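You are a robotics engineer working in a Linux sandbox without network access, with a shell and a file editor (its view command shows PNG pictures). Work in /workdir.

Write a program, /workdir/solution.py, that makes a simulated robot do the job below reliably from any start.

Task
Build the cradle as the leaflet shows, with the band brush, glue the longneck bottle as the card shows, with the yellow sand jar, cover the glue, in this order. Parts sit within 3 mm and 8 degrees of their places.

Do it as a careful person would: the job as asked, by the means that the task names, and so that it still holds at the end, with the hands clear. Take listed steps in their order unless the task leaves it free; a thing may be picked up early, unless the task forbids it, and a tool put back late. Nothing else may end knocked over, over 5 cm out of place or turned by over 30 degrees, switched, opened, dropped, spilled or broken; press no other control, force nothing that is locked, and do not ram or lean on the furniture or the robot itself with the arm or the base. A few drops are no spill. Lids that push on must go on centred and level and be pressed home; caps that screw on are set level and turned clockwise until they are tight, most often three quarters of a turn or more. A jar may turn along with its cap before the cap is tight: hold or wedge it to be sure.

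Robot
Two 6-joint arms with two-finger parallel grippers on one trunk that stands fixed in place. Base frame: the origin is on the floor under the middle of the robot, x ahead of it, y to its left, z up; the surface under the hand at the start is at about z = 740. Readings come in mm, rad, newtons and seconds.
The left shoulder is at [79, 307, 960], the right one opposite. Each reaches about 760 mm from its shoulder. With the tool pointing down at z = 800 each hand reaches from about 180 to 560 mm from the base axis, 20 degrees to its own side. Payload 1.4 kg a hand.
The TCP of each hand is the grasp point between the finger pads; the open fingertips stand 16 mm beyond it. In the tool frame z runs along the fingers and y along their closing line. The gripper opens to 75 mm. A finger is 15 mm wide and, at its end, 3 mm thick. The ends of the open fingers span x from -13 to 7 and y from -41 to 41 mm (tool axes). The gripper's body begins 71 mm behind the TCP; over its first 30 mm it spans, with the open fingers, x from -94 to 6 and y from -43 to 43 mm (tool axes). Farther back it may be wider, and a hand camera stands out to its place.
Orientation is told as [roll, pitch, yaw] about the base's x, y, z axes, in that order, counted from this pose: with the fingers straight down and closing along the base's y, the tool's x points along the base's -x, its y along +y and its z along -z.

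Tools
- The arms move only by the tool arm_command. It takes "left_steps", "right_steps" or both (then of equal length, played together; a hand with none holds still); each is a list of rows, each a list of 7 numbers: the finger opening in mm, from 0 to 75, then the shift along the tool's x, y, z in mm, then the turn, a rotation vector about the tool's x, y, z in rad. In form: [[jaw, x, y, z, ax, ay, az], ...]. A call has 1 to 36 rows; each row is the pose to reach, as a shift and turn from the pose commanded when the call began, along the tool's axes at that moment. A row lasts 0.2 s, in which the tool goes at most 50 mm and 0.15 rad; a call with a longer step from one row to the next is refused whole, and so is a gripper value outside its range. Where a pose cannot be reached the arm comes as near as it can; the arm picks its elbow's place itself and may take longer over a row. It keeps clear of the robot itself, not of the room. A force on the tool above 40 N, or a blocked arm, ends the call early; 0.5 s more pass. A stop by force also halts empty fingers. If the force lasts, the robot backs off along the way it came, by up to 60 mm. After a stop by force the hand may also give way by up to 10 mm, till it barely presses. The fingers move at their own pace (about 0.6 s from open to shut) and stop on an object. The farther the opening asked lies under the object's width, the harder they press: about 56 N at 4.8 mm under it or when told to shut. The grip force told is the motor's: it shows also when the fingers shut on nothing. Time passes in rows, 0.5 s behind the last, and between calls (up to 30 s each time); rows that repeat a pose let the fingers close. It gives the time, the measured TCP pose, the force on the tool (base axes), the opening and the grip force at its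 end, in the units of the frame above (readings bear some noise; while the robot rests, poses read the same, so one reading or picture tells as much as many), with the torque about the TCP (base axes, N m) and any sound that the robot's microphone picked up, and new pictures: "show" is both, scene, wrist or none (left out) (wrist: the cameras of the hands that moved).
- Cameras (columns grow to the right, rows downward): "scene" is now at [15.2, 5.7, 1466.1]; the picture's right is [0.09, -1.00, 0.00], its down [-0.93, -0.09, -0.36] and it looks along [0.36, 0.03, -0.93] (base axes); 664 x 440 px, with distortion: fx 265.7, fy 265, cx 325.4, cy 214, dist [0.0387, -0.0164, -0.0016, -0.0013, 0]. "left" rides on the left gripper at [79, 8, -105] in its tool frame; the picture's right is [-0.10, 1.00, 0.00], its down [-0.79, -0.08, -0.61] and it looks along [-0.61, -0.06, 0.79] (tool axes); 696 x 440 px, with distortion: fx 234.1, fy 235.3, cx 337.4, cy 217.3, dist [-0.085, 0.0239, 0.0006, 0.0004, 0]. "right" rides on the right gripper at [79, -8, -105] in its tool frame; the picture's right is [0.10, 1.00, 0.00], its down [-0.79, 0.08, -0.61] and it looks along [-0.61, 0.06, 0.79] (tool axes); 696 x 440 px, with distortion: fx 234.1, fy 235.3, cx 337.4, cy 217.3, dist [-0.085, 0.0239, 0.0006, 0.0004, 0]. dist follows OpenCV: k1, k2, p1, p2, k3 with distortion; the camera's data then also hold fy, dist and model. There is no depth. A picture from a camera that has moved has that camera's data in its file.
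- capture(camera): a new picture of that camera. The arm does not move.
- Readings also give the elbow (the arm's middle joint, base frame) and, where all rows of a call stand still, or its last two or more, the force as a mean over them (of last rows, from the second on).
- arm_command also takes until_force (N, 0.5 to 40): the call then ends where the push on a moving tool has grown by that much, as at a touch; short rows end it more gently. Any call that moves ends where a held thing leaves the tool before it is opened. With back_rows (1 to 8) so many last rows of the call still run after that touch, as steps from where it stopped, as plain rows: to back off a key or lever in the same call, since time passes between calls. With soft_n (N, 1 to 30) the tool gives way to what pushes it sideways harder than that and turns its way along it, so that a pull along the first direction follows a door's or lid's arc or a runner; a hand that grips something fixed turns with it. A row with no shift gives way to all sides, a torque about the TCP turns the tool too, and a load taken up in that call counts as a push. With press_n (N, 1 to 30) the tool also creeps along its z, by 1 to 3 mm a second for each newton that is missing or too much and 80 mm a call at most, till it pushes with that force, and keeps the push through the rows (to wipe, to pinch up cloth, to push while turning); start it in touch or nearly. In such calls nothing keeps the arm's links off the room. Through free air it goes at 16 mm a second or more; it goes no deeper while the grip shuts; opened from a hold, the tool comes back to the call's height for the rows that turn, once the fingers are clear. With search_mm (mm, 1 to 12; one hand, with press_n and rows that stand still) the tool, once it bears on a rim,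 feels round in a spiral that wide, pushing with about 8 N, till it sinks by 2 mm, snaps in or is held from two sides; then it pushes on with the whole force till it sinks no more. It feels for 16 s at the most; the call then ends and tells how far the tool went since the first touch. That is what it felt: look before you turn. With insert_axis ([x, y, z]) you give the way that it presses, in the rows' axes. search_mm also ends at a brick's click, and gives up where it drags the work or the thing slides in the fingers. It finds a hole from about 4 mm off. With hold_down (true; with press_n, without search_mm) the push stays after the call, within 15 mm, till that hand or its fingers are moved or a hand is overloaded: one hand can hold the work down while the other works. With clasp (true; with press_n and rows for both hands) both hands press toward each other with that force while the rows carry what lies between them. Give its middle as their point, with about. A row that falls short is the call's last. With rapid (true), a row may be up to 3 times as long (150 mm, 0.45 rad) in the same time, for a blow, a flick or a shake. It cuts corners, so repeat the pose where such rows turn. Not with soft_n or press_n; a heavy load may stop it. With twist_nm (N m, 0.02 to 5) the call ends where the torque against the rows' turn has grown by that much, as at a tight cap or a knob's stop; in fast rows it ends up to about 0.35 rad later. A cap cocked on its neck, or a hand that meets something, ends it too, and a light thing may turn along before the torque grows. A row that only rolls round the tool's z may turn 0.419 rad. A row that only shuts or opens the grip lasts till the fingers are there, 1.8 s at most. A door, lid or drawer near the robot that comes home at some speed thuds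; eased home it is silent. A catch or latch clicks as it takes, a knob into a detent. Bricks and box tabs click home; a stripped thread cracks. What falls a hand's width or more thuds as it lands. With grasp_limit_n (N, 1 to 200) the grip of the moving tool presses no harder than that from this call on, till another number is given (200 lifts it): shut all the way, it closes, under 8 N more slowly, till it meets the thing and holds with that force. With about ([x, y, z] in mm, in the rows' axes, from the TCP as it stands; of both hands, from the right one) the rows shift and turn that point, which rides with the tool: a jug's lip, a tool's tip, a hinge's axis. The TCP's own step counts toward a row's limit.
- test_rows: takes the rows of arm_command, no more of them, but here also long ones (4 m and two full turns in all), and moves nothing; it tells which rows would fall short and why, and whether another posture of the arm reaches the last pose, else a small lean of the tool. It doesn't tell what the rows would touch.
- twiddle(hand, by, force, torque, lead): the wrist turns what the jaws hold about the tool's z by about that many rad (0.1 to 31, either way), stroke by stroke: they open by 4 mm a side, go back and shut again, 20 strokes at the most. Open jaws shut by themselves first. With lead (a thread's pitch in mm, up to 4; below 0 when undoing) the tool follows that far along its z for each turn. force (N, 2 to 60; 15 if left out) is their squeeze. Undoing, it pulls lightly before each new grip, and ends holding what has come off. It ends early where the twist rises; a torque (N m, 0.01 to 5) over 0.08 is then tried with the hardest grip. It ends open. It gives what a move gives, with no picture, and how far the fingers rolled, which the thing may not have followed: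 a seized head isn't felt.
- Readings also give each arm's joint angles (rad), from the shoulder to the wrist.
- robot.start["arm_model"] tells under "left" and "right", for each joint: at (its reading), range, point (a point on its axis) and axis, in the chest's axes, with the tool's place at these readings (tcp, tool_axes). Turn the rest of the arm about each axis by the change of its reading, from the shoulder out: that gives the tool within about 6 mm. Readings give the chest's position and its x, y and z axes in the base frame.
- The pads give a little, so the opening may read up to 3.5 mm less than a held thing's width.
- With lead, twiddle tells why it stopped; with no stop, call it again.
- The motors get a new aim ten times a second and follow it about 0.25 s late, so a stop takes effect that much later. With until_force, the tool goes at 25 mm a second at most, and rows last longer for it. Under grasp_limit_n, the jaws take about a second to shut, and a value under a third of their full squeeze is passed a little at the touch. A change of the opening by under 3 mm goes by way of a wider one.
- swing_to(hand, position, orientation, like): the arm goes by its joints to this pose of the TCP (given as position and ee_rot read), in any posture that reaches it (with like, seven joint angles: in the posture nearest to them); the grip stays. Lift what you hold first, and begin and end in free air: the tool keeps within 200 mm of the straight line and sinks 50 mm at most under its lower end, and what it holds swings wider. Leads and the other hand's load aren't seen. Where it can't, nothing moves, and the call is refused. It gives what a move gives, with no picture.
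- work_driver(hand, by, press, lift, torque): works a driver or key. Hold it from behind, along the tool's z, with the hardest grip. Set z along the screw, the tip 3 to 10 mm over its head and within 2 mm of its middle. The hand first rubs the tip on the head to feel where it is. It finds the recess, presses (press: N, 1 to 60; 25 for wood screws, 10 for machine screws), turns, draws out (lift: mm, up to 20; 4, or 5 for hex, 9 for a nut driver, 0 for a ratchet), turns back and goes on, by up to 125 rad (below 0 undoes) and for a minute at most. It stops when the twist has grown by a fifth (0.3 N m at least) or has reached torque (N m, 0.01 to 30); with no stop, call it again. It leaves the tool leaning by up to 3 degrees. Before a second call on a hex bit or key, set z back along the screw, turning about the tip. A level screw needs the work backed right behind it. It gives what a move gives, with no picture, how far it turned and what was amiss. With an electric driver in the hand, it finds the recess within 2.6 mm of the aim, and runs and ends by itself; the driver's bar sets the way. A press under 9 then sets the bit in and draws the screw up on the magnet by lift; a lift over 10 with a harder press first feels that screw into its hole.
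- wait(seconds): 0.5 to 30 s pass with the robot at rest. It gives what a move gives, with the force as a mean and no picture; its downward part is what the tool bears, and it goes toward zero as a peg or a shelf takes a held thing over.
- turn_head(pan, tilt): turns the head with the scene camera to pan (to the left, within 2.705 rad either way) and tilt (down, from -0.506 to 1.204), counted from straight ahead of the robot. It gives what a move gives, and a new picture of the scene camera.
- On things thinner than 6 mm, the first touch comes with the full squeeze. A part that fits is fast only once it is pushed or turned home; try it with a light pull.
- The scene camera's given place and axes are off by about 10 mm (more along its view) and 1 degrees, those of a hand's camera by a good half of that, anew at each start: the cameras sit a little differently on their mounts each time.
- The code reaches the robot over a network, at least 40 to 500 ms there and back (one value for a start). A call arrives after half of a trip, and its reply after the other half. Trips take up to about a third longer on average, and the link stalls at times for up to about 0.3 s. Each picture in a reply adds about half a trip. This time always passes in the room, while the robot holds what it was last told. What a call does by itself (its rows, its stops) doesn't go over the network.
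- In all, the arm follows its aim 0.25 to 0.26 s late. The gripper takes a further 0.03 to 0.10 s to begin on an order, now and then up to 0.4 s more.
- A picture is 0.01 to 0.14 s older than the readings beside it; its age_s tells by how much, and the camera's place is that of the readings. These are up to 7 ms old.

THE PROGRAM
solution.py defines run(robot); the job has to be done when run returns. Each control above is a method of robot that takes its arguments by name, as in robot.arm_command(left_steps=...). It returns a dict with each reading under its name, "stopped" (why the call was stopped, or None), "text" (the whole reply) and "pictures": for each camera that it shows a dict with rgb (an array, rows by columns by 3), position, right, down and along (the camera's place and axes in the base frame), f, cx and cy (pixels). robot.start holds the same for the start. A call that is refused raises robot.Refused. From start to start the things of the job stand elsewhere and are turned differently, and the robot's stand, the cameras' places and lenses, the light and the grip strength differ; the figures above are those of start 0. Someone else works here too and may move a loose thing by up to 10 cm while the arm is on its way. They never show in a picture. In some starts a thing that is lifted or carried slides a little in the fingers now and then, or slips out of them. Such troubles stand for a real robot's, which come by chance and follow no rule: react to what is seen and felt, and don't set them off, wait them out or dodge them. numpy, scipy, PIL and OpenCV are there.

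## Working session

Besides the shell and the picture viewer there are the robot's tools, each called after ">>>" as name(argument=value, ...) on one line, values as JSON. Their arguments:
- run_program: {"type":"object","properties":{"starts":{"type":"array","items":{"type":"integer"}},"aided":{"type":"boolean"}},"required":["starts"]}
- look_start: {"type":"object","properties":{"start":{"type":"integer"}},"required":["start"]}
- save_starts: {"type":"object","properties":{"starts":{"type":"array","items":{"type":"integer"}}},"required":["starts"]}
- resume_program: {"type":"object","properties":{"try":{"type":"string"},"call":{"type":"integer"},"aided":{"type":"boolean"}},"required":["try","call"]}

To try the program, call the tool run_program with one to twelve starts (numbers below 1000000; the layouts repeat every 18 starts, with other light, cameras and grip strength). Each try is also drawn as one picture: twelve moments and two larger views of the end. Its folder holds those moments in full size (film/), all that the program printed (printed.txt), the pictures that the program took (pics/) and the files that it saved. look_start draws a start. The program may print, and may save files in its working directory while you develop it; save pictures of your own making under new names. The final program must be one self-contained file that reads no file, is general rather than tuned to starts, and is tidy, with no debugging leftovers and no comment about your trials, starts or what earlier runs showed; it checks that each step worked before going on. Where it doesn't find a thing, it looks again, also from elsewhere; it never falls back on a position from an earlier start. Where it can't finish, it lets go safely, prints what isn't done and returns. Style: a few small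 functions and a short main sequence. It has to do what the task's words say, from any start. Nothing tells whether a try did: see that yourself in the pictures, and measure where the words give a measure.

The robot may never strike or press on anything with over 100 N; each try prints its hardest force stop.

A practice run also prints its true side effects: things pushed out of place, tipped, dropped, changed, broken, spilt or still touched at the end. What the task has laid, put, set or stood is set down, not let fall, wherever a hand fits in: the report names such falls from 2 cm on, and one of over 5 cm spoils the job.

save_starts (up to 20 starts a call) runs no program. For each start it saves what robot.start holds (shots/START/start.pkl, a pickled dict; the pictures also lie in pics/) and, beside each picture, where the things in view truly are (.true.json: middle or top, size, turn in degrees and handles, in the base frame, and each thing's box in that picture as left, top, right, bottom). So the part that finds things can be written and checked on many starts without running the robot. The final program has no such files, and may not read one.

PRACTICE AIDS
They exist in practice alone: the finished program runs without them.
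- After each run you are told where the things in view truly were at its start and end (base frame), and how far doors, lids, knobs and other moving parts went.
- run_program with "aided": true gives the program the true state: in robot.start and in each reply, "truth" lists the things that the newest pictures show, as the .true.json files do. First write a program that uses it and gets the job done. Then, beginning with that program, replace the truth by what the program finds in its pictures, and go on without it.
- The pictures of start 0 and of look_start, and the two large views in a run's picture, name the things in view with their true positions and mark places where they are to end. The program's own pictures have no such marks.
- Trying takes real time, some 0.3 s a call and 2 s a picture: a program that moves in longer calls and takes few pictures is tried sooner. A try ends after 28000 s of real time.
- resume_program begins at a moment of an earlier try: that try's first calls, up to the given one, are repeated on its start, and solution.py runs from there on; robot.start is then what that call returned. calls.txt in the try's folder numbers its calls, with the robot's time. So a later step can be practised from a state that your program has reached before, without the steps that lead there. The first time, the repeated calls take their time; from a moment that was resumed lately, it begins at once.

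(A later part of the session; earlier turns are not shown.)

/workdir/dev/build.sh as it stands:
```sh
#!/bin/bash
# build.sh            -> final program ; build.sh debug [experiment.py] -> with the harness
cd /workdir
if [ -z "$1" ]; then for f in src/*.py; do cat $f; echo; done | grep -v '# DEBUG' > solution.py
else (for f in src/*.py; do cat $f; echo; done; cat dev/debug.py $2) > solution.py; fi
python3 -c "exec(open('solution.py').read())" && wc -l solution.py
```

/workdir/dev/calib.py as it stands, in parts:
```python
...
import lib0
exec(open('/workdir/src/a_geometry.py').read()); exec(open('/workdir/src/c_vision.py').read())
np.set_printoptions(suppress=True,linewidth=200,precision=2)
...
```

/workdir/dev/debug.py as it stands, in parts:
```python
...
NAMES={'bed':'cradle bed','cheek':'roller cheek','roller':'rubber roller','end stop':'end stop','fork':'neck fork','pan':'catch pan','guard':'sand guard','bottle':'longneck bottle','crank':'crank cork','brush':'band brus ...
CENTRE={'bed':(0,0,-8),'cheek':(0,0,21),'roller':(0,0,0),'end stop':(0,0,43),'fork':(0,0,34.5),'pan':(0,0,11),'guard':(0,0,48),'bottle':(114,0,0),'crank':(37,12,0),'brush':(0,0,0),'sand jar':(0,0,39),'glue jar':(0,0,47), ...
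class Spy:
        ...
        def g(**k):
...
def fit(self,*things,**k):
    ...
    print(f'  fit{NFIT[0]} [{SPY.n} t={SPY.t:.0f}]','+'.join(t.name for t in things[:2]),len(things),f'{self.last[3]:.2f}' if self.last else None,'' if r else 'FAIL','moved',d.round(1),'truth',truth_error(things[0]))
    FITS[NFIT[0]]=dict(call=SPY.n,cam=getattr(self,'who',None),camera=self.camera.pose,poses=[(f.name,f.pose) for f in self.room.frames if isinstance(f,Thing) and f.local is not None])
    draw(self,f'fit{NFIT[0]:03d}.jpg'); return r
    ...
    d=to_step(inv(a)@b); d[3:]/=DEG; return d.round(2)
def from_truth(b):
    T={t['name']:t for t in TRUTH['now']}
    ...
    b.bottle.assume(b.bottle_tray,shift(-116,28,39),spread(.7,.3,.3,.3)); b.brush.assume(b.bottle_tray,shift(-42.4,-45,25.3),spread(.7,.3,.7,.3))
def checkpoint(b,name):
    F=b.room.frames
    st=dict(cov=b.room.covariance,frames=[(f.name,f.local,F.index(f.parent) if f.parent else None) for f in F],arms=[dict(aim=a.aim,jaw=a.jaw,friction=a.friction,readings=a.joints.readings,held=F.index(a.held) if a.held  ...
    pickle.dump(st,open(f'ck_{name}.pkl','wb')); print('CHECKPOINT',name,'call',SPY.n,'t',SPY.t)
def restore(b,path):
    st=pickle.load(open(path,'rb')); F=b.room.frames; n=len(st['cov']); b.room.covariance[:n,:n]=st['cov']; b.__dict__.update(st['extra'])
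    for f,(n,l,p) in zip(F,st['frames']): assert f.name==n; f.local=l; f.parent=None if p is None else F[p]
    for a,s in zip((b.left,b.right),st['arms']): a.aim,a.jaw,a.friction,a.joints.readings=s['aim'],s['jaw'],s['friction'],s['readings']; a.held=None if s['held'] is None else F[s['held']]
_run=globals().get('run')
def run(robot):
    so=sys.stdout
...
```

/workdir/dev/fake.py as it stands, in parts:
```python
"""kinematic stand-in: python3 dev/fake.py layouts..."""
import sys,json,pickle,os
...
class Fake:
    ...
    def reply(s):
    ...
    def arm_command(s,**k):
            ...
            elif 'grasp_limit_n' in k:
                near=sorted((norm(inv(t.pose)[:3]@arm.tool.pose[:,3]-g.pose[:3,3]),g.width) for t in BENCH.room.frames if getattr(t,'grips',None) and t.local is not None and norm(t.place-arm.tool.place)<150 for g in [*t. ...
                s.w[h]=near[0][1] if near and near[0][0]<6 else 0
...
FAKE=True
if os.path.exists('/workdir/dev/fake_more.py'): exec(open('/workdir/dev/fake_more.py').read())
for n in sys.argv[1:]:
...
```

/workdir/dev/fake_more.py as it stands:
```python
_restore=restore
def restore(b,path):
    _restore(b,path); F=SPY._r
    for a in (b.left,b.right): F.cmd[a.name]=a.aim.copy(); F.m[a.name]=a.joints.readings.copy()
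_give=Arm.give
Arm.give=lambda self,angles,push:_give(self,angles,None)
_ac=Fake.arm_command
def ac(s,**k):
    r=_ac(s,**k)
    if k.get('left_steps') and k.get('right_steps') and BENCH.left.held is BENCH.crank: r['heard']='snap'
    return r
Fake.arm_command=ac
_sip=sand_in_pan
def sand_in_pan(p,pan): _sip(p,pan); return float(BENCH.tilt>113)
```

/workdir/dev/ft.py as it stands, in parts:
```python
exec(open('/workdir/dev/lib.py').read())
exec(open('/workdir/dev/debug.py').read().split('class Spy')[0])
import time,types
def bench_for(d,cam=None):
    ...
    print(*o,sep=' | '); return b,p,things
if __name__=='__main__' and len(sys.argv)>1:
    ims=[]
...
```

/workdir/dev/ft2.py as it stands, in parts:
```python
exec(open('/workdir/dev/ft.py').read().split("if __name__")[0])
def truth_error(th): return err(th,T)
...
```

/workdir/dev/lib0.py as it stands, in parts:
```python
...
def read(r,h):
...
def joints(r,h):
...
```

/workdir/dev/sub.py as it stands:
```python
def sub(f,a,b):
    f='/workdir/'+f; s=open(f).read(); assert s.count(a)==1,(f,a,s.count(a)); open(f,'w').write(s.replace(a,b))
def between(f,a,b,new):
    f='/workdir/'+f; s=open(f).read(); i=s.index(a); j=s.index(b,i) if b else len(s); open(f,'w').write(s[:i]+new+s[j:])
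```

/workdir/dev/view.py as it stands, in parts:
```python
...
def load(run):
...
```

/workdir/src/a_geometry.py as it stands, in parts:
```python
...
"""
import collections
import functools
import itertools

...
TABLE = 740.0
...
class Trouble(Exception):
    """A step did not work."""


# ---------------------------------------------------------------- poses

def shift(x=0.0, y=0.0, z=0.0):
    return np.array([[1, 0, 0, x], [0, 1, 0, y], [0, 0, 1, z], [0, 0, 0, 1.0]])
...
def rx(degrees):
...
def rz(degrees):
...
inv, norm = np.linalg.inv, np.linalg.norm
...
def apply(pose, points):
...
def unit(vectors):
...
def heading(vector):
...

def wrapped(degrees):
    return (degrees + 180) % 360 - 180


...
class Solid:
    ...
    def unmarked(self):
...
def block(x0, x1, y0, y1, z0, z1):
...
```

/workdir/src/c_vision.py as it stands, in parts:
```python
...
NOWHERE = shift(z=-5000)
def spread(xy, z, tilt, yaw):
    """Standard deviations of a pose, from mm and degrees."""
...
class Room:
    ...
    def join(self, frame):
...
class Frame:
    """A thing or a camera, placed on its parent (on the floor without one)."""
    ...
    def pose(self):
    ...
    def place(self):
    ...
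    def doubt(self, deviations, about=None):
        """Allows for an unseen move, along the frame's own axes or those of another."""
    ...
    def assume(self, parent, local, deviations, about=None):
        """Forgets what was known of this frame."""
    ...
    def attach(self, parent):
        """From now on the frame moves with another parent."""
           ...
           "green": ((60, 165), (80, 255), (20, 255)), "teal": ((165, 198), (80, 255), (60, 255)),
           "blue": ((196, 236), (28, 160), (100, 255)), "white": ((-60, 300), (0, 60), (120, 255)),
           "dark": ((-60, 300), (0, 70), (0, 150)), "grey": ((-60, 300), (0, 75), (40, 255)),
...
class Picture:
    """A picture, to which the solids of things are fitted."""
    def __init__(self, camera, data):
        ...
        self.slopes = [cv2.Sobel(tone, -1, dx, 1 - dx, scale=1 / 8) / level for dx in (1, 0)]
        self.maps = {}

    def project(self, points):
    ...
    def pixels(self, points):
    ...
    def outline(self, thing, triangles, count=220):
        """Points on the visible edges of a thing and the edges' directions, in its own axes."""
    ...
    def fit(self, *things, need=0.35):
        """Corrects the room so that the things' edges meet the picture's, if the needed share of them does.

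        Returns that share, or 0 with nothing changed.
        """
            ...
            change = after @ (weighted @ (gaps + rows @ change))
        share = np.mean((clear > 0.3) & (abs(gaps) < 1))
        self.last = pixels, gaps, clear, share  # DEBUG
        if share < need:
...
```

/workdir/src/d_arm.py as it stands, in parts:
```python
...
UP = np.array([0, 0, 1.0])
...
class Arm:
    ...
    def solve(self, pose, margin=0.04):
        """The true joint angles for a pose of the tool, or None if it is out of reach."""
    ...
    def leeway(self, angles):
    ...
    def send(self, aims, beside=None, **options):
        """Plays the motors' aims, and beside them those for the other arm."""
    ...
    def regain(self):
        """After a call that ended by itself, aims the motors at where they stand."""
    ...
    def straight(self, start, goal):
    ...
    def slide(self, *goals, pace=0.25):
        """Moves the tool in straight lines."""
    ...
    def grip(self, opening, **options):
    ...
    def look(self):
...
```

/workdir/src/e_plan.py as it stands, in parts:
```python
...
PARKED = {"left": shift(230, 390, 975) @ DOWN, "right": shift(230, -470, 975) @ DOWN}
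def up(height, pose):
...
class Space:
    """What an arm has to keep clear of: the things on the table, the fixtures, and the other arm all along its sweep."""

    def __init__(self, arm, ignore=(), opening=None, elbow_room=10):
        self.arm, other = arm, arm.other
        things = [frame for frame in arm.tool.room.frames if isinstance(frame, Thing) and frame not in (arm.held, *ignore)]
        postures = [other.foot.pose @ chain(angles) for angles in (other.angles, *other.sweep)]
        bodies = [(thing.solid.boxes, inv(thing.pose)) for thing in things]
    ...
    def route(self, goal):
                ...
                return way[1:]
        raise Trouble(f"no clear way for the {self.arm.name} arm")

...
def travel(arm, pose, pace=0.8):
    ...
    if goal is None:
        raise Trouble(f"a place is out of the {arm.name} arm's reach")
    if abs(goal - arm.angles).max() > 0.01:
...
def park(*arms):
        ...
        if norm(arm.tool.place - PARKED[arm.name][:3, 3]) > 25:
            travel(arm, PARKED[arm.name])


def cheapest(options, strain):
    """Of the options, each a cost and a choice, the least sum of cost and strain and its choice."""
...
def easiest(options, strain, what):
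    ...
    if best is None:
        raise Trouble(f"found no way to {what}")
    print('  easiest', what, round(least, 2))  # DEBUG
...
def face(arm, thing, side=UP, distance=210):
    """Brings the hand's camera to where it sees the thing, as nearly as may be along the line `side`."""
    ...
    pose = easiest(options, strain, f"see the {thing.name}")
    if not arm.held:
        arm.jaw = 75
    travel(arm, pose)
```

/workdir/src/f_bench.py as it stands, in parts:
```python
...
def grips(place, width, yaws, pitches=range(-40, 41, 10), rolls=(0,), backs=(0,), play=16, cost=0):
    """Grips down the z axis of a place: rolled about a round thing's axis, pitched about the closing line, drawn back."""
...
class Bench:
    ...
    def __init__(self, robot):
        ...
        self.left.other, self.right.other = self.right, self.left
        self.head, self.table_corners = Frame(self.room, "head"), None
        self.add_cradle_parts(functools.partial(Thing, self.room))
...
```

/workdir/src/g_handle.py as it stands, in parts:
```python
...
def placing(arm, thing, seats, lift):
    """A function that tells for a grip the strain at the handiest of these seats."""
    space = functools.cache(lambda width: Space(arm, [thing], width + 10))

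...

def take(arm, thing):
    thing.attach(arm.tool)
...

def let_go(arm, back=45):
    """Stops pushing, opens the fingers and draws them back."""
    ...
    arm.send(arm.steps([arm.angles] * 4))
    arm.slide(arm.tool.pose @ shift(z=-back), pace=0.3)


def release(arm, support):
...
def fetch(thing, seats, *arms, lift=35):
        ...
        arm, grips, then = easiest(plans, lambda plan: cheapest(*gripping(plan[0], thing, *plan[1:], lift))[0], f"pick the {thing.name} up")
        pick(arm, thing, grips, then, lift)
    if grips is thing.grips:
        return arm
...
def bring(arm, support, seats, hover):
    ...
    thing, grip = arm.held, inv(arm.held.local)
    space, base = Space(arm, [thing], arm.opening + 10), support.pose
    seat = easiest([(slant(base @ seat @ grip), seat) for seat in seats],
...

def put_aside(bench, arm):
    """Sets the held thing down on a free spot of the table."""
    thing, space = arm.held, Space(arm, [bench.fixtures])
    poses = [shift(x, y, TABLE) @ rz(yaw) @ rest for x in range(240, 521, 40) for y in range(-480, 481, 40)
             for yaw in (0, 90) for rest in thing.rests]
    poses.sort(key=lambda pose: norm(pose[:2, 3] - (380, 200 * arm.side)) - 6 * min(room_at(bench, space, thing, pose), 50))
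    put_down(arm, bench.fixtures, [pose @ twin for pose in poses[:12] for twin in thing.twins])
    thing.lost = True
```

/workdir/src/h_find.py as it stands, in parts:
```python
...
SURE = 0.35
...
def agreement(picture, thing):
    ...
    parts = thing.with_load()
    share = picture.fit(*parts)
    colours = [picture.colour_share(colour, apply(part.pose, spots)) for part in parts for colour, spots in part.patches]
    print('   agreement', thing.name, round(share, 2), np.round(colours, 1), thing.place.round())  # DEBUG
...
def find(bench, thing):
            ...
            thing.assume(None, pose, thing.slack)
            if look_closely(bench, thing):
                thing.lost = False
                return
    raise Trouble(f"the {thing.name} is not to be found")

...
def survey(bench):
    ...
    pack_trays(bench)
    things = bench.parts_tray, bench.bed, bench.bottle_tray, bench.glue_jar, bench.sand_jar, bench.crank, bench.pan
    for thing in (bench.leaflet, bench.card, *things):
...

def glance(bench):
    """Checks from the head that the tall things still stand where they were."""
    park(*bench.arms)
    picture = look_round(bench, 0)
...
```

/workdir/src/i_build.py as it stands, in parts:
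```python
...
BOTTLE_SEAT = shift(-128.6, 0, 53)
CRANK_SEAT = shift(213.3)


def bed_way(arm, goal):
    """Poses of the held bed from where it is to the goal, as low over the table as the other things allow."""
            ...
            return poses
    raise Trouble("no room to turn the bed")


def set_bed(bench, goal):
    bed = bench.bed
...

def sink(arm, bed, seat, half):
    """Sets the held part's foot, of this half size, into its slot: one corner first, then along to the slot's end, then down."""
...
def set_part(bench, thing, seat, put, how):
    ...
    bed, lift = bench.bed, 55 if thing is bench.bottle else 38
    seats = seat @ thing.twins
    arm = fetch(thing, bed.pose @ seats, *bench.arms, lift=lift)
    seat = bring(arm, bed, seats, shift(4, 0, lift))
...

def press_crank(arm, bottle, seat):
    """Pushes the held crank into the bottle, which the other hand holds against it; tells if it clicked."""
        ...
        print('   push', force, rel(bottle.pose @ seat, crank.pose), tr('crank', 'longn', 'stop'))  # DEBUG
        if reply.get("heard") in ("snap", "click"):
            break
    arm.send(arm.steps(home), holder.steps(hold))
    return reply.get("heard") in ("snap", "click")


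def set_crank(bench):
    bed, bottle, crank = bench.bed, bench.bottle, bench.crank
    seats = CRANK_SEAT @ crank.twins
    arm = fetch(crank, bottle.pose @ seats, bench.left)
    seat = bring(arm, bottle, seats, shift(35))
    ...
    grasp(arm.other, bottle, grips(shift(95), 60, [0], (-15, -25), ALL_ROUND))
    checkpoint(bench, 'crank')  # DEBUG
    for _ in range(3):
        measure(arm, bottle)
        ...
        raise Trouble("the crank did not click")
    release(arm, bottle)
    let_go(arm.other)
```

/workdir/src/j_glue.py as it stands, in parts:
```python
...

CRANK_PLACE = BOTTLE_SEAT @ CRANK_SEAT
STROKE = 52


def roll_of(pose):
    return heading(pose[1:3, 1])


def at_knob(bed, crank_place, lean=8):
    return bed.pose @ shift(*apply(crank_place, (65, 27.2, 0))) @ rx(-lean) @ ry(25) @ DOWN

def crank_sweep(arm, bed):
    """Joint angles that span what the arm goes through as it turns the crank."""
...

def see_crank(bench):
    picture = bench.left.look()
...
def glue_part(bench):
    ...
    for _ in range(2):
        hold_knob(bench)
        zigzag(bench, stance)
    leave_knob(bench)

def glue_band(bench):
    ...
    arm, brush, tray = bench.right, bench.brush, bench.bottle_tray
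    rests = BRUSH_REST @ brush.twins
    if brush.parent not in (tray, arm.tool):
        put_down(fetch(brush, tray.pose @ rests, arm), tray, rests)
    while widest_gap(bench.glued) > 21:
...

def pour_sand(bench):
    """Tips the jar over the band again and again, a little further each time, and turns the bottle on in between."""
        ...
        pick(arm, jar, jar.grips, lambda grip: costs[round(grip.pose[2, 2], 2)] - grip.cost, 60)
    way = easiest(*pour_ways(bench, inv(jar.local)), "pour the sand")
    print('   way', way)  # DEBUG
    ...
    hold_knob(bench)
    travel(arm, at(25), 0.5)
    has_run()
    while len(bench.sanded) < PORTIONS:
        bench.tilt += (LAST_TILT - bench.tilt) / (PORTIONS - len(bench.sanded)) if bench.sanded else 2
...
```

View /workdir/tmp/v.png

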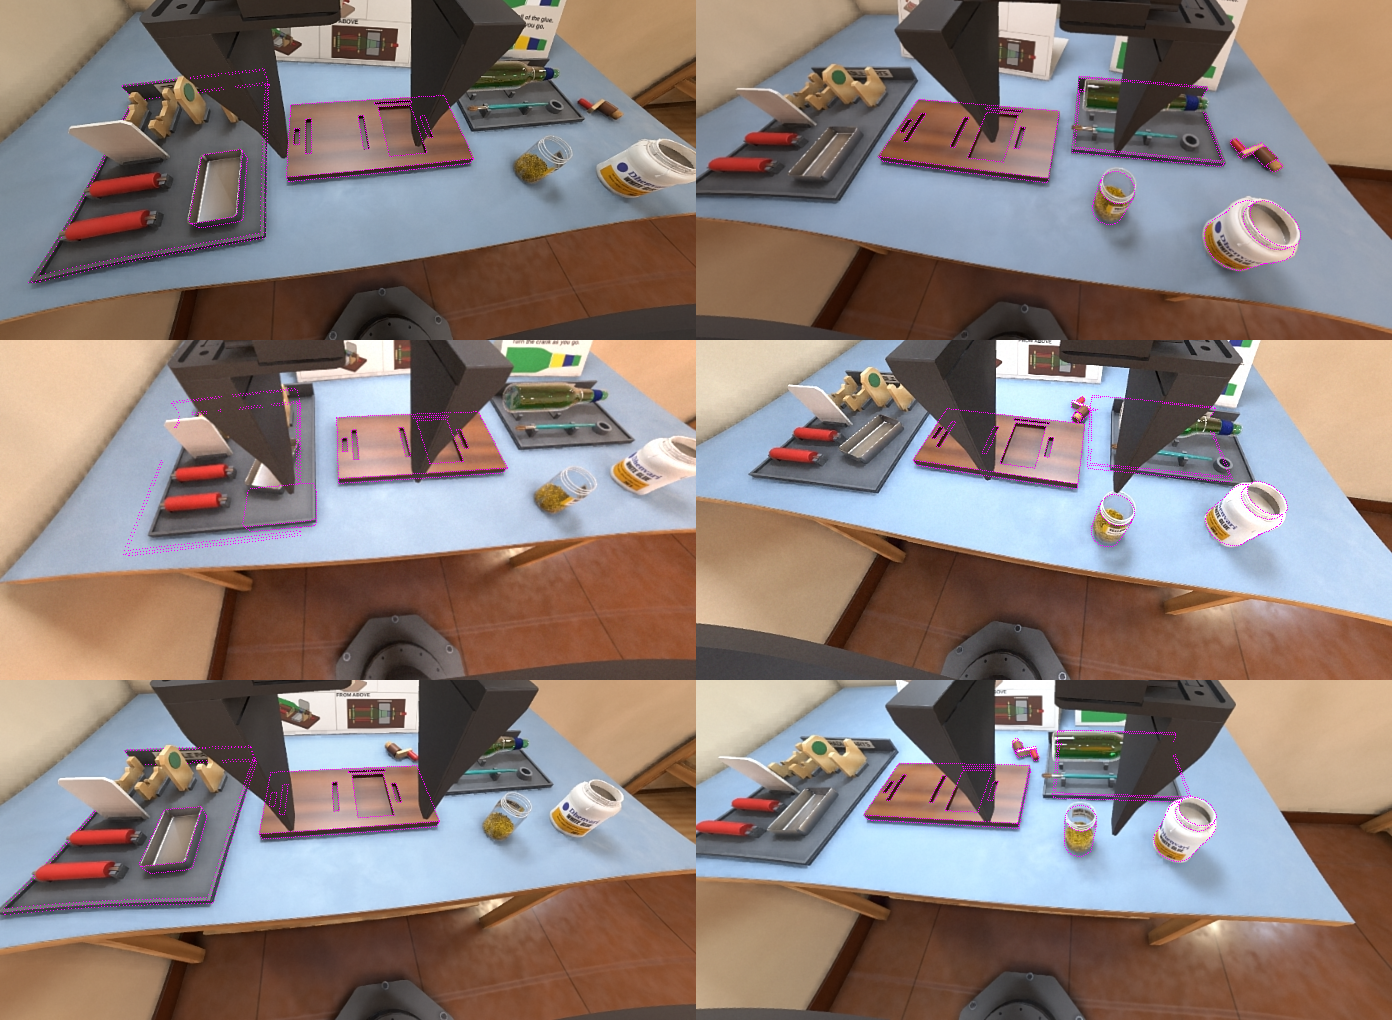

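```bash
cd /workdir && python3 - <<'E'
exec(open('dev/sub.py').read())
sub('src/c_vision.py','''        share = np.mean((clear > 0.3) & (abs(gaps) < 1))
''','''        hits = (clear > 0.3) & (abs(gaps) < 1)
        halves = (pixels - pixels.mean(0)) @ np.array([rz(way)[:2, 0] for way in range(0, 360, 45)]).T >= 0
        share, self.weakest_half = hits.mean(), min(hits[half].mean() for half in halves.T)
''')
sub('src/c_vision.py','        self.maps = {}\n','        self.maps, self.weakest_half = {}, 0\n')
sub('src/c_vision.py','''        Returns that share, or 0 with nothing changed.''','''        Returns that share, or 0 with nothing changed, and notes the share in the weakest half of the outline.''')
sub('src/c_vision.py','"white": ((-60, 300), (0, 60), (120, 255))','"white": ((-60, 300), (0, 85), (115, 255))')
sub('src/h_find.py','''    share = picture.fit(*parts)
''','''    share = picture.fit(*parts) and picture.weakest_half
''')
E
cat > dev/bedmap.py <<'E'
exec(open('/workdir/dev/ft.py').read().split("if __name__")[0])
import io,contextlib
b=bench_for(None); L,R,bed=b.left,b.right,b.bed; Z=np.zeros(6)
P=[(b.cheeks[0],shift(-117.6,0,-10)),(b.cheeks[1],shift(-24.6,0,-10)),(b.rollers[1],shift(-71.1,-24,19.7)),(b.rollers[0],shift(-71.1,24,19.7)),(b.pan,shift(42.1,0,-10)),(b.stop,shift(-136.6,0,-10)),(b.fork,shift(89.1,0,-10)),(b.guard,shift(42.1,62.1,-10)@rz(90)),(b.bottle,BOTTLE_SEAT),(b.crank,CRANK_PLACE)]
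for t,s in P: t.assume(bed,s,Z)
def put(a,pose): a.joints.readings=a.solve(pose)-a.joints.local
def test(x,y,yaw):
    bed.assume(None,shift(x,y,756)@rz(yaw),Z); L.sweep=[]; L.opening=75; R.held=None
    for a in b.arms: put(a,PARKED[a.name])
    sw=crank_sweep(L,bed)+[L.solve(at_knob(bed,CRANK_PLACE@rx(r),l)) for r in (0,90,180,270) for l in (8,60)]
    if any(s is None for s in sw): return 'K'
    k=min(L.leeway(s) for s in sw)
    f=placing(L,b.crank,b.crank.pose@b.crank.twins,35); c=[min(f(g) for g in b.crank.grips[i:i+n]) for i,n in ((0,4),(144,6),(360,6))]
    if min(c)==np.inf: return 'C'
    L.sweep=sw[:5]; L.opening=26; put(L,at_knob(bed,CRANK_PLACE))
    top=shift(*neck_top(b,BAND_MIDDLE)); seats=bed.pose@[top@standing(y_,l) for y_ in range(-50,-19,10) for l in (15,22)]
    f=placing(R,b.brush,seats,35); br=min(f(g) for g in b.brush.grips[::2])
    if br==np.inf: return 'B'
    p=[cheapest(*pour_ways(b,g.pose))[0] for g in b.sand_jar.grips[:3]]
    if min(p)==np.inf: return 'P'
    return f'{int(k*10)},{min(c):.0f},{br:.0f},{min(p[1:]):.0f}'.replace('inf','-')
for yaw in map(int,sys.argv[1:]):
    print('yaw',yaw)
    for x in (500,460,420,380,340,300): print(x,*[f'{test(x,y,yaw):>9}' for y in (140,100,60,20,-20,-60,-100,-140,-180)],flush=True)
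E
time (python3 dev/bedmap.py 35 50 65 > tmp/o1.txt 2>&1 & sleep 1; python3 dev/bedmap.py 80 95 > tmp/o2.txt 2>&1; wait); cat tmp/o1.txt tmp/o2.txt; python3 - <<'E'
import json
for n in range(18):
    T={t['name']:t for t in json.load(open(f'/workdir/tmp/true{n}.json'))}
    print(n,*[f"{k[:2]}{[int(v) for v in T[m]['centre'][:2]]+([int(T[m]['yaw'])] if k in('bed','parts','bott') else [])}".replace(' ','') for k,m in (('bed','cradle bed'),('parts','cradle parts tray'),('bott','bottle and brush tray'),('glue','glue jar'),('sand','yellow sand jar'),('crank','crank cork'),('Pan','catch pan')) if m in T])
E
```

```text
yaw 35
500         K         K         K         K         K         K         K         K         K
460         K         K         K         K         K         K         K         K         K
420         K         K         K         K         K         K         K         K         K
380         K         K         K         K         K         K         K         K         K
340  0,1,1,12   0,1,1,4   0,1,1,4         K         K         K         K         K         K
300   2,1,1,9   2,1,1,5   3,1,1,4   3,1,1,4   3,1,1,4   2,1,1,4         K         K         K
yaw 50
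500         K         K         K         K         K         K         K         K         K
460         K         K         K         K         K         K         K         K         K
420         K         K         K         K         K         K         K         K         K
380   1,1,1,5   2,1,1,5   2,1,1,3   2,1,1,3   2,1,1,3   1,1,1,3         K         K         K
340   3,1,1,4   3,1,1,3   4,1,1,3   4,1,1,3   5,1,1,3   5,1,1,3   4,1,1,3   3,1,1,3         K
300   4,1,1,8   4,1,1,5   4,1,1,5   5,1,1,4   6,1,1,3   6,1,1,3   6,1,1,3   6,1,1,3   5,1,1,3
yaw 65
500         K         K         K         K         K         K         K         K         K
460         K  1,1,1,11  1,1,1,11   2,1,1,5   1,1,1,5         K         K         K         K
420  3,1,1,12   4,1,1,5   4,1,1,4   5,1,1,4   5,1,1,3   5,1,1,3   5,1,1,4   3,1,1,5         P
380   4,1,1,4   5,1,1,4   6,1,1,3   6,1,1,3   5,1,1,3   5,1,1,3   5,1,1,3   4,1,1,4   3,1,1,4
340   4,1,1,3   5,1,1,3   4,1,1,3   4,1,1,3   4,1,1,2   3,1,1,2   3,1,1,2   3,1,1,2   3,1,1,3
300   4,1,1,5   4,1,1,5   3,1,1,5   2,1,1,3   2,1,1,3   2,1,1,3   2,1,1,3   2,1,1,3   2,2,1,3
yaw 80
500         B         P         P         P         P         P         P         P         P
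460         P  6,1,1,13  5,1,1,15         P         P         P         P         P         P
420  5,1,1,12  5,1,1,12  4,1,1,14         P   3,1,1,8         P         P         P         P
380  4,1,1,11  3,1,1,11   2,1,1,5   2,1,1,7   1,1,1,5   1,1,1,5         P         P         P
340  3,1,1,10  2,1,1,11   1,1,1,5         K         K         K         K   0,2,1,6         K
300  2,1,1,10  0,1,1,10         K         K         K         K         K         K         K
yaw 95
500         B         P         P         P         P         P         K         K         K
460         P         P         P         P         P         P         K         K         K
420         P         P         K         K         K         K         K         K         K
380         P         K         K         K         K         K         K         K         K
340         K         K         K         K         K         K         K         K         K
300         K         K         K         K         K         K         K         K         K
0 be[345,105,-90] pa[339,411,-93] bo[392,-196,-89] gl[210,-257] sa[211,71] cr[363,-313] Pa[298,345]
1 be[445,55,-90] pa[433,374,-85] bo[515,-255,-90] gl[308,-347] sa[345,-189] cr[460,-443] Pa[367,300]
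2 be[395,55,-90] pa[389,375,-93] bo[465,-255,-90] gl[313,-310] sa[255,152] cr[342,-397] Pa[575,359]
3 be[345,55,-90] pa[335,380,-90] bo[414,-255,-86] gl[231,-332] sa[279,-207] cr[330,-379] Pa[210,132]
4 be[395,-45,-90] pa[381,285,-87] bo[465,-355,-90] gl[290,-436] sa[275,-272] cr[373,-478] Pa[255,-1]
5 be[387,42,87] pa[418,349,-87] bo[515,-255,-90] gl[315,-280] sa[387,-176] cr[355,-425] Pa[350,278]
6 be[422,85,0] pa[444,348,-84] bo[515,-222,-95] gl[321,-343] sa[317,-174] cr[467,-426] Pa[379,273]
7 be[495,5,-90] pa[499,328,-87] bo[552,-329,-90] gl[389,-383] sa[360,-198] cr[618,-130] Pa[460,265]
8 be[480,-145,-70] pa[417,188,-91] bo[515,-455,-90] gl[369,-522] sa[313,-168] cr[324,-432] Pa[343,121]
9 be[495,105,-90] pa[479,432,-92] bo[575,-208,-89] gl[403,-302] sa[404,-148] cr[621,-25] Pa[426,384]
10 be[480,117,-176] pa[466,377,-90] bo[558,-256,-91] gl[411,-293] sa[347,-18] cr[481,-364] Pa[434,313]
11 be[495,55,-90] pa[485,385,-82] bo[555,-253,-91] gl[405,-354] sa[396,-244] cr[508,-366] Pa[423,308]
12 be[495,55,-90] pa[469,373,-92] bo[557,-259,-88] gl[398,-285] sa[410,-163] cr[360,-66] Pa[394,308]
13 be[494,-45,-15] pa[488,290,-89] bo[574,-309,-92] gl[409,-314] sa[349,-212] cr[493,-481] Pa[417,221]
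14 be[486,-5,-22] pa[496,279,-85] bo[562,-290,-91] gl[411,-370] sa[390,-270] cr[429,-460] Pa[430,205]
15 be[495,-95,-90] pa[484,224,-91] gl[372,-491] sa[339,-96] cr[652,-200] Pa[410,158]
16 be[321,59,-172] pa[325,347,-89] bo[417,-245,-90] gl[223,-299] sa[276,-169] cr[312,-428] Pa[247,292]
17 be[395,55,-90] pa[371,387,-89] bo[465,-255,-90] gl[277,-344] sa[276,-247] cr[367,-203] Pa[301,317]
real	0m31.978s
user	0m58.201s
sys	0m0.124s
```

```bash
cd /workdir && python3 - <<'E'
exec(open('dev/sub.py').read())
sub('src/a_geometry.py','import collections\n','import collections\nimport copy\n')
sub('src/e_plan.py','''def __init__(self, arm, ignore=(), opening=None, elbow_room=10):''','''def __init__(self, arm, ignore=(), opening=None, sweep=(), elbow_room=10):''')
sub('src/e_plan.py','(other.angles, *other.sweep)','(other.angles, *sweep)')
sub('src/e_plan.py','and the other arm all along its sweep.','and the other arm, also along a sweep.')
sub('src/g_handle.py','Space(arm, [thing], width + 10))','Space(arm, [thing], width + 10, arm.other.sweep))')
sub('src/g_handle.py','space, base = Space(arm, [thing], arm.opening + 10), support.pose','space, base = Space(arm, [thing], arm.opening + 10, arm.other.sweep), support.pose')
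between('src/g_handle.py','def put_aside(',None,'''def put_aside(bench, arm):
    """Sets the held thing down on a free spot of the table, away from the cradle's site."""
    thing, space = arm.held, Space(arm, [bench.fixtures])

    def cost(pose):
        room = min(room_at(bench, space, thing, pose), norm((pose - bench.site)[:2, 3]) - 170, 40)
        return norm((pose - thing.pose)[:2, 3]) - 8 * room

    poses = [shift(x, y * arm.side, TABLE) @ rz(yaw) @ rest for x in range(230, 501, 30) for y in range(-30, 451, 30)
             for yaw in (0, 90) for rest in thing.rests]
    put_down(arm, bench.fixtures, [pose @ twin for pose in sorted(poses, key=cost)[:2 * len(thing.rests)] for twin in thing.twins])
    thing.lost = True
''')
sub('src/f_bench.py','self.head, self.table_corners = Frame(self.room, "head"), None','self.head, self.table_corners, self.site = Frame(self.room, "head"), None, None')
between('src/i_build.py','def set_bed(','def sink(','''def move_bed(bench):
    bed, goal = bench.bed, bench.site
    arm = fetch(bed, [goal], *bench.arms, lift=4)
    arm.haven = None
    try:
        arm.slide(*[pose @ inv(bed.local) for pose in bed_way(arm, goal)], pace=0.5)
    finally:
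        arm.press(on_table(bed) @ inv(bed.local), (0, 0, 0), -4 * UP)
        release(arm, None)
        bed.assume(None, on_table(bed), spread(4, 0.05, 0.02, 2))
        bed.lost = not arm.look().fit(bed)
    if bed.lost or misfit(bed, bed.pose, goal) > 20:
        raise lose(bed)


''')
sub('src/i_build.py','def bed_way(','''def cradle_parts(bench):
    """The leaflet's steps 2 to 6: each part, its seat in the bed, and how it goes in."""
    return [(bench.cheeks[0], shift(-117.6, 0, -10), sink, (0, 34.5, 0)),
            (bench.cheeks[1], shift(-24.6, 0, -10), sink, (0, 34.5, 0)),
            (bench.rollers[1], shift(-71.1, -24, 19.7), lay, ROLLER_WAY),
            (bench.rollers[0], shift(-71.1, 24, 19.7), lay, ROLLER_WAY),
            (bench.pan, shift(42.1, 0, -10), sink, (31, 52, 0)),
            (bench.stop, shift(-136.6, 0, -10), sink, (0, 15.5, 0)),
            (bench.fork, shift(89.1, 0, -10), sink, (0, 23.7, 0)),
            (bench.guard, shift(42.1, 62.1, -10) @ rz(90), sink, (0, 37, 0)),
            (bench.bottle, BOTTLE_SEAT, lay, BOTTLE_WAY)]


def on_table(bed):
    return shift(*bed.place[:2], TABLE + 16) @ rz(heading(bed.pose[:, 0]))


def bed_way(''')
sub('src/i_build.py','''    release(arm, bottle)
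    let_go(arm.other)
''','''    crank.assume(bed, CRANK_PLACE @ rx(roll_of(inv(bed.pose) @ crank.pose)), (2, 0.4, 0.4, 0.2, 0.005, 0.005))
    bottle.assume(crank, inv(CRANK_SEAT), spread(0.5, 0.3, 0.2, 0.2))
    let_go(arm)
    let_go(arm.other)
''')
sub('src/i_build.py',"    checkpoint(bench, 'crank')  # DEBUG\n",'')
sub('src/i_build.py','''    seats = CRANK_SEAT @ crank.twins
''','''    if bottle.parent is crank:
        return
    seats = CRANK_SEAT @ crank.twins
''')
sub('src/i_build.py','CRANK_SEAT = shift(213.3)\n','CRANK_SEAT = shift(213.3)\nCRANK_PLACE = BOTTLE_SEAT @ CRANK_SEAT\n')
sub('src/j_glue.py','CRANK_PLACE = BOTTLE_SEAT @ CRANK_SEAT\n','')
sub('src/j_glue.py','''def roll_of(pose):
    return heading(pose[1:3, 1])


''','')
sub('src/a_geometry.py','def wrapped(','''def roll_of(pose):
    return heading(pose[1:3, 1])


def wrapped(''')
between('src/j_glue.py','def crank_sweep(','def see_crank(','''def crank_sweep(bed):
    """Poses that span what the hand goes through as it turns the crank."""
    return [at_knob(bed, CRANK_PLACE @ rx(roll), lean) for roll in (0, 90, 180, 270) for lean in (8, 8 + STROKE)]


''')
sub('src/j_glue.py','''    rests = BRUSH_REST @ brush.twins
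''','''    rests = BRUSH_REST @ brush.twins
    bench.left.sweep = [bench.left.straight(pose, pose)[0] for pose in crank_sweep(bench.bed)]
''')
between('src/j_glue.py','def pour_sand(','    way = easiest(*pour_ways','''def pick_jar(bench):
    jar = bench.sand_jar
    park(bench.left)
    costs = {round(grip.pose[2, 2], 2): cheapest(*pour_ways(bench, grip.pose))[0] for grip in jar.grips[:3]}
    print('   costs', costs)  # DEBUG
    grasp(bench.right, jar, jar.grips, lambda grip: costs[round(grip.pose[2, 2], 2)] - grip.cost, 60)
    bench.jar_home = jar.pose
    take(bench.right, jar, 60)


def pour_sand(bench):
    """Tips the jar over the band again and again, a little further each time, and turns the bottle on in between."""
    arm, jar = bench.right, bench.sand_jar
    if arm.held is not jar:
        pick_jar(bench)
''')
sub('src/j_glue.py','''    hold_knob(bench)
    travel(arm, at(25), 0.5)
''','''    travel(arm, at(25), 0.5)
    hold_knob(bench)
''')
between('src/g_handle.py','def take(','def let_go(','''def take(arm, thing, lift=0):
    thing.attach(arm.tool)
    thing.doubt(spread(1, 1, 1, 1.5), arm.tool)
    arm.held = thing
    if lift:
        arm.slide(up(lift, arm.tool.pose))


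''')
sub('src/g_handle.py','''        pick(arm, thing, grips, then, lift)
''','''        grasp(arm, thing, grips, then, lift)
        take(arm, thing, lift)
''')
sub('src/g_handle.py','''    arm.slide(arm.tool.pose @ shift(z=-back), pace=0.3)
''','''    arm.slide(arm.tool.pose @ shift(z=-back), pace=0.3)
    arm.haven = None
''')
open('src/k_main.py','w').write('''
# ---------------------------------------------------------------- the job

def choose_site(bench):
    """Where the cradle has room and both hands can work at it, and the loose things that are in the way there."""
    model = copy.deepcopy(bench, {id(bench.robot): bench.robot})
    left, bed, crank, loose = model.left, model.bed, model.crank, (bench.sand_jar, bench.crank, bench.pan)
    for part, seat, *_ in (*cradle_parts(model), (crank, CRANK_PLACE), (model.sand_jar, NOWHERE)):
        part.parent, part.local = bed, seat
    free = Space(bench.left, [bench.bed, bench.fixtures, *loose])

    def in_the_way(site):
        return [thing for thing in loose if (abs(apply(inv(site) @ thing.pose, thing.solid.points)) < (168, 90, 99)).all(1).any()
                or thing is bench.sand_jar and max(norm(thing.place - pose[:3, 3]) for pose in (site, bench.bed.pose)) < 195]

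    def strain(site):
        bed.local = site
        cost = Space(left, [crank], 26).strain(*crank_sweep(bed))
        if cost < np.inf:
            left.sweep = list(map(left.solve, crank_sweep(bed)))
            cost += placing(left, crank, crank.pose @ shift(35) @ crank.twins, 0)(crank.grips[0])
            cost += min(cheapest(*pour_ways(model, grip.pose))[0] for grip in model.sand_jar.grips[1:3])
        return cost

    sites = [shift(x, y, TABLE + 16) @ rz(yaw) for x in range(300, 451, 10) for y in range(-180, 141, 10) for yaw in range(50, 75, 4)]
    site = easiest([(30 / min(room, 30) + norm(site[:3, 3] - bench.bed.place) / 60 + 5 * len(in_the_way(site)), site)
                    for site in sites if (room := room_at(bench, free, bench.bed, site)) > 5], strain, "place the bed")
    print('   site', site[:2, 3], heading(site[:, 0]), room_at(bench, free, bench.bed, site), [t.name for t in in_the_way(site)])  # DEBUG
    return site, in_the_way(site)


def set_bed(bench):
    """Turns the bed so that the crank will face the left hand."""
    bench.site, in_the_way = choose_site(bench)
    for thing in in_the_way:
        put_aside(bench, fetch(thing, thing.pose @ thing.twins, *bench.arms[thing is bench.sand_jar:]))
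        find(bench, thing)
        park(*bench.arms)
    move_bed(bench)


def finish(bench):
    """Leaves the bottle against its stop, the jar in its place and the hands clear."""
    hold_knob(bench, creep=0.5)
    leave_knob(bench)
    see_crank(bench)
    if not sits(bench.crank, bench.bed.pose @ CRANK_PLACE, 2.5):
        raise Trouble("the bottle does not sit in its place")
    park(bench.left)
    if bench.right.held:
        put_down(bench.right, bench.fixtures, bench.jar_home @ bench.sand_jar.twins)
    park(bench.right)


def get_clear(bench):
    """Draws both hands back from their work, and sees what they still hold."""
    for arm in bench.arms:
        thing = arm.held
        if thing and arm.opening < 1.2:
            thing.assume(None, shift(*thing.place[:2], TABLE) @ thing.rests[0], thing.slack)
            thing.lost, arm.held = True, None
        if arm.held and arm.haven is not None:
            arm.slide(arm.haven)
        elif arm.haven is not None:
            let_go(arm)
        arm.regain()
        if arm.held:
            refit(thing, [arm.look()], 4 * SLIDE, arm.tool)


def empty_hands(bench):
    for arm in bench.arms:
        if arm.held:
            put_aside(bench, arm)
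        park(arm)


def persist(bench, step, *arguments):
    """Does a step; after a trouble it gets clear, finds what is lost and tries again.  Tells if the step worked."""
    for attempt in range(6):
        try:
            if attempt > 0:
                get_clear(bench)
            if attempt == 3:
                empty_hands(bench)
            for thing in bench.room.frames:
                if getattr(thing, "lost", False) and step is not empty_hands:
                    find(bench, thing)
            if step in (set_bed, set_part, set_crank, glue_band) and not (bench.left.held or bench.right.held):
                glance(bench)
            step(bench, *arguments)
            return True
        except (Trouble, bench.robot.Refused) as trouble:
            print("Trouble:", trouble)
            troubled(bench)  # DEBUG
    return False


def job(bench):
    return [("find the things", survey),
            ("lay out the bed", set_bed),
            *[(f"set the {part[0].name}", set_part, *part) for part in cradle_parts(bench)],
            ("press the crank in", set_crank),
            ("glue the band", glue_band),
            ("cover the glue with sand", pour_sand),
            ("clear up", finish)]


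def run(robot):
    bench = Bench(robot)
    steps = job(bench)
    while steps and persist(bench, *steps[0][1:]):
        steps.pop(0)
    if steps:
        persist(bench, get_clear)
        persist(bench, empty_hands)
        print("Not done:", ", ".join(step[0] for step in steps))
''')
E
```

```text
(no output)
```

```bash
cd /workdir && python3 - <<'E'
exec(open('dev/sub.py').read())
sub('src/a_geometry.py','import collections\n','import collections\nimport contextlib\n')
sub('src/a_geometry.py','''    """A step did not work."""
''','''    """A step did not work."""


class NoWay(Trouble):
    """A move could not be planned."""
''')
sub('src/d_arm.py','raise Trouble(f"a place is out','raise NoWay(f"a place is out')
sub('src/e_plan.py','raise Trouble(f"a place is out','raise NoWay(f"a place is out')
sub('src/e_plan.py','raise Trouble(f"no clear','raise NoWay(f"no clear')
sub('src/e_plan.py','raise Trouble(f"found no way','raise NoWay(f"found no way')
sub('src/i_build.py','raise Trouble("no room','raise NoWay("no room')
sub('src/e_plan.py','''> 25:
            travel(arm, PARKED''','''> 25:
            arm.jaw = 0 if arm.held else 75
            travel(arm, PARKED''')
sub('src/e_plan.py','''    if not arm.held:
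        arm.jaw = 75
''','''    arm.jaw = 0 if arm.held else 75
''')
between('src/k_main.py','def get_clear(','def empty_hands(','''def get_clear(bench):
    """Draws both hands back from their work, and sees what they still hold."""
    for arm in sorted(bench.arms, key=lambda arm: bool(arm.held)):
        thing, haven, arm.haven = arm.held, arm.haven, None
        away = haven is not None and norm(arm.tool.place - haven[:3, 3]) > 8
        arm.rest(3)
        if thing and arm.opening < 1.2:
            thing.assume(None, shift(*thing.place[:2], TABLE) @ thing.rests[0], thing.slack)
            thing.lost, arm.held = True, None
        if arm.held:
            arm.slide(haven if away else arm.tool.pose)
            refit(thing, [arm.look()], 4 * SLIDE, arm.tool)
            thing.lost = False
        elif away:
            let_go(arm)
        arm.regain()


''')
sub('src/k_main.py','''            if step in (set_bed, set_part, set_crank, glue_band) and not (bench.left.held or bench.right.held):
                glance(bench)
''','')
sub('src/k_main.py','''    bench.site, in_the_way = choose_site(bench)
''','''    empty_hands(bench)
    glance(bench)
    bench.site, in_the_way = choose_site(bench)
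''')
sub('src/h_find.py','''    """Checks from the head that the tall things still stand where they were."""
''','''    """Unless a hand is busy, checks from the head that the tall things still stand where they were."""
    if bench.left.held or bench.right.held:
        return
''')
sub('src/i_build.py','''    seats = seat @ thing.twins
''','''    glance(bench)
    seats = seat @ thing.twins
''')
sub('src/i_build.py','''    seats = CRANK_SEAT @ crank.twins
''','''    glance(bench)
    seats = CRANK_SEAT @ crank.twins
''')
sub('src/j_glue.py','''    rests = BRUSH_REST @ brush.twins
''','''    glance(bench)
    rests = BRUSH_REST @ brush.twins
''')
sub('src/i_build.py','''        if reply.get("heard") in ("snap", "click"):
            break
    arm.send(arm.steps(home), holder.steps(hold))
    return reply.get("heard") in ("snap", "click")
''','''        if clicked(reply):
            break
    return clicked(arm.send(arm.steps(home), holder.steps(hold))) or clicked(reply)
''')
sub('src/i_build.py','def press_crank(','''def clicked(reply):
    return any(sound in str(reply.get("heard")) for sound in ("snap", "click"))


def press_crank(''')
sub('dev/debug.py',' and f.local is not None','')
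open('dev/debug.py','a').write('''
def troubled(b):
    print('   at',[f'{f.name}:{f.lineno}' for f in traceback.extract_tb(sys.exc_info()[2])[1:]],'call',SPY.n)
_persist=persist
def persist(b,step,*a):
    globals()['B']=b; print('=====',step.__name__,a[0].name if a else '',f'[{SPY.n} t={SPY.t:.0f}] cpu',round(time.process_time()))
    if not globals().get('FAKE'): checkpoint(b,str(SPY.n))
    return _persist(b,step,*a)
''')
between('dev/debug.py','def checkpoint','_run=globals','''def checkpoint(b,name):
    F=b.room.frames
    st=dict(cov=b.room.covariance,frames=[(f.name,f.local,F.index(f.parent) if f.parent else None,getattr(f,'lost',False)) for f in F],arms=[dict({k:getattr(a,k) for k in('aim','jaw','friction','haven','sweep')},readings=a.joints.readings,held=F.index(a.held) if a.held else None) for a in (b.left,b.right)],extra={k:v for k,v in b.__dict__.items() if isinstance(v,(np.ndarray,float,int)) or k in("glued","sanded")})
    pickle.dump(st,open(f'ck_{name}.pkl','wb'))
def restore(b,path):
    st=pickle.load(open(path,'rb')); F=b.room.frames; b.room.covariance=st['cov']; b.__dict__.update(st['extra'])
    b.fixtures.solid += block(-200, 2000, b.table_corners[1, 1], 2000, 0, 2000).unmarked()
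    for f,(n,l,p,lost) in zip(F,st['frames']): assert f.name==n; f.local=l; f.parent=None if p is None else F[p]; f.lost=lost
    for a,s in zip((b.left,b.right),st['arms']): a.joints.readings=s.pop('readings'); h=s.pop('held'); a.held=None if h is None else F[h]; a.__dict__.update(s)
''')
between('dev/debug.py','def from_truth','def checkpoint','')
sub('dev/fake.py',' and t.local is not None','')
open('dev/fake_more.py','a').write('''
EXTRA=json.load(open('/workdir/tmp/extra.json'))
_fi=Fake.__init__
def fi(s,n): _fi(s,n); globals()['X']=EXTRA[str(n)]
Fake.__init__=fi
def see_table(b,p): b.table_corners=np.array(X['table']); b.fixtures.solid+=block(-200,2000,b.table_corners[1,1],2000,0,2000).unmarked()
def likely_poses(b,p,th,*a):
    if th.name in X: x,y,yaw=X[th.name]; return [shift(x,y,TABLE)@rz(yaw)]
    t={t['name']:t for t in TRUTH['now']}[NAMES[th.name]]; P=shift(*t['centre'])@rz(t['yaw'])
    return [P@rz(-90 if th is b.crank else 0)@shift(*-np.array(CENTRE[th.name]))]
def spot(b,p,th): return True
Picture.colour_share=lambda *a:1.0
''')
E
cat > tmp/x.py <<'E'
exec(open('/workdir/dev/ft.py').read().split("if __name__")[0])
X={}
for n in range(18):
    f=f'/workdir/runs/029_start{108+n}/views.pkl'
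    d=pickle.load(open(f,'rb'))[1][1] if os.path.exists(f) else pickle.load(open(f'/workdir/shots/{n}/start.pkl','rb'))['pictures']['scene']
    b=bench_for(d); p=look_round(b,0); see_table(b,p); X[n]={'table':b.table_corners.round().tolist()}; s=[]
    for th in (b.leaflet,b.card):
        SCORES.clear(); P=likely_poses(b,p,th,b.table_corners+[[0,0],[200,0]],30); s.append(SCORES[:1])
        if P: th.assume(None,P[0],th.slack); X[n][th.name]=np.r_[th.place[:2],heading(th.pose[:,0])].round().tolist()
    print(n,*X[n].values(),*[float(x[0]) for x in s if x])
json.dump(X,open('/workdir/tmp/extra.json','w'))
E
python3 tmp/x.py | sed 's/\.0\b//g'
```

```text
0 [[158, -502], [821, 714]] [550, 132, -9] [488, -293, 2] 0.86 0.74
1 [[259, -554], [946, 676]] [659, 150, -6] [670, -313, -11] 0.64 0.82
2 [[186, -549], [857, 684]] [605, 84, -5] [650, -339, 26] 0.87 0.8
3 [[148, -534], [806, 687]] [531, 93, 7] [558, -242, -10] 0.82 0.78
4 [[207, -674], [891, 555]] [596, 62, -0] [690, -285, -19] 0.89 0.86
5 [[254, -548], [693, 676]] [566, 565, -140] [675, 115, -11] 0.53 0.15
6 [[251, -601], [970, 693]] [655, 153, 0] [734, -320, -32] 0.62 0.71
7 [[295, -575], [955, 634]] [701, 63, 5] [689, -345, 0] 0.71 0.76
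8 [[250, -753], [946, 476]] [651, -166, 1] [656, -534, 3] 0.92 0.89
9 [[300, -547], [986, 686]] [718, 87, -1] [743, -287, -0] 0.88 0.88
10 [[305, -560], [1000, 698]] [1019, 23, 176] [887, -277, 178] 0.45 0.17
11 [[282, -349], [940, 655]] [668, 146, -8] [889, -214, 172] 0.46 0.45
12 [[316, -554], [1023, 696]] [1056, -30, -180] [977, -285, 149] 0.5 0.37
13 [[286, -597], [956, 627]] [681, 75, 6] 0.78
14 [[276, -582], [722, 583]] [638, 19, -1] 0.52
15 [[292, -716], [989, 516]] [1020, -56, -172] [608, -330, 165] 0.59 0.31
16 [[194, -563], [832, 669]] [567, 108, 3] [449, -143, -173] 0.43 0.62
17 [[205, -560], [943, 649]] [597, 85, 7] [523, -167, 172] 0.44 0.42
```

```bash
cd /workdir && python3 - <<'E'
import json
exec(open('dev/sub.py').read())
X=json.load(open('tmp/extra.json'))
for n,l,c in ((5,(672,61,15),(660,-300,0)),(10,(715,80,0),(720,-290,0)),(11,(690,140,-8),(720,-280,0)),(12,(720,60,0),(730,-290,0)),(13,(681,75,6),(720,-330,0)),(14,(650,19,0),(710,-330,0)),(15,(700,-40,5),(720,-470,0)),(16,(567,108,3),(590,-280,0)),(17,(597,85,7),(620,-280,0))): X[str(n)].update(leaflet=l,card=c)
X['11']['table'][0][1]=-560
json.dump(X,open('tmp/extra.json','w'))
sub('src/h_find.py','''            if look_closely(bench, thing):
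                thing.lost = False
                return
''','''            with contextlib.suppress(NoWay):
                if look_closely(bench, thing):
                    thing.lost = False
                    return
''')
between('src/h_find.py','    things = bench.parts_tray, bench.bed','def glance','''    things = bench.bed, bench.parts_tray, bench.bottle_tray, bench.glue_jar, bench.sand_jar, bench.crank, bench.pan
    for thing in (bench.leaflet, bench.card, *things):
        thing.assume(None, [*likely_poses(bench, picture, thing, bench.table_corners, 30), NOWHERE][0], 2 * FLAT)
        if thing not in things and agreement(picture, thing) < SURE:
            thing.local = NOWHERE
    find(bench, bench.bed)
    for arm in bench.arms:
        park(arm.other)
        face(arm, bench.bed, unit(np.array([-1, arm.side, 1.5])), 260)
        arm.look().fit(bench.bed)
    for thing in things[1:]:
        find(bench, thing)


''')
E
dev/build.sh debug && (time python3 dev/fake.py 5 > tmp/f5.txt 2>&1); grep -v 'easiest\|press \|trim\|follow\|stroke\|crank \[\|   sand\|sits\|down\|push' tmp/f5.txt | head -50
```

```text
2046 solution.py
######## layout 5
===== survey  [0 t=0] cpu 1
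Traceback (most recent call last):
  File "<string>", line 2021, in run
  File "<string>", line 1954, in run
  File "<string>", line 2046, in persist
  File "<string>", line 1933, in persist
  File "<string>", line 1400, in survey
  File "<string>", line 1321, in agreement
AttributeError: 'Picture' object has no attribute 'weakest_half'
END calls 5 t 7.800000000000001 cpu 1
real	0m0.512s
user	0m0.678s
sys	0m0.024s
```

```bash
cd /workdir && echo 'Picture.weakest_half=1' >> dev/fake_more.py && cat > dev/fakeall.sh <<'E'
#!/bin/bash
cd /workdir; export OMP_NUM_THREADS=1 OPENBLAS_NUM_THREADS=1
echo "$@" | tr ' ' '\n' | xargs -P2 -I{} sh -c 'timeout 270 python3 dev/fake.py {} > tmp/f{}.txt 2>&1'
for n in "$@"; do echo "#$n" $(grep -h '   site\|^Trouble\|Not done\|Error\|^END' tmp/f$n.txt | cut -c1-70 | uniq -c | sed 's/^ *1 //' | head -7 | tr '\n' '|'); done
E
chmod +x dev/fakeall.sh; time dev/fakeall.sh 0 1 2 3 4 5 6 7
```

```text
#0 site [330. 110.] 74.0 8.706527936769568 ['sand jar']|END calls 635 t 1346.300000000004 cpu 53|
#1 site [420. 40.] 58.00000000000001 20.452647441756596 []|END calls 612 t 1297.0500000000036 cpu 50|
#2 site [350. -20.] 58.00000000000001 14.063319057966744 []|END calls 609 t 1295.400000000003 cpu 66|
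#3 site [340. 60.] 62.0 23.755908550576862 []|END calls 611 t 1285.3000000000027 cpu 53|
#4 site [390. -40.] 62.0 18.846779204761145 []| 6 Trouble: found no way to grip the bottle|Not done: press the crank in, glue the band, cover the glue with sand,|END calls 424 t 813.6500000000025 cpu 52|
#5 site [410. 30.] 62.0 22.007038896273684 []|END calls 616 t 1279.2500000000032 cpu 40|
#6 site [410. 30.] 58.00000000000001 18.452647441756596 []|END calls 612 t 1272.650000000004 cpu 41|
#7 site [450. 0.] 66.0 28.21423058836274 []|Trouble: found no way to pick the bed up| site [450. 0.] 66.0 28.21423058836274 []|Trouble: found no way to pick the bed up| site [450. 0.] 66.0 28.21423058836274 []|Trouble: found no way to pick the bed up| site [450. 0.] 66.0 28.21423058836274 []|
real	3m51.349s
user	7m4.957s
sys	0m0.765s
```

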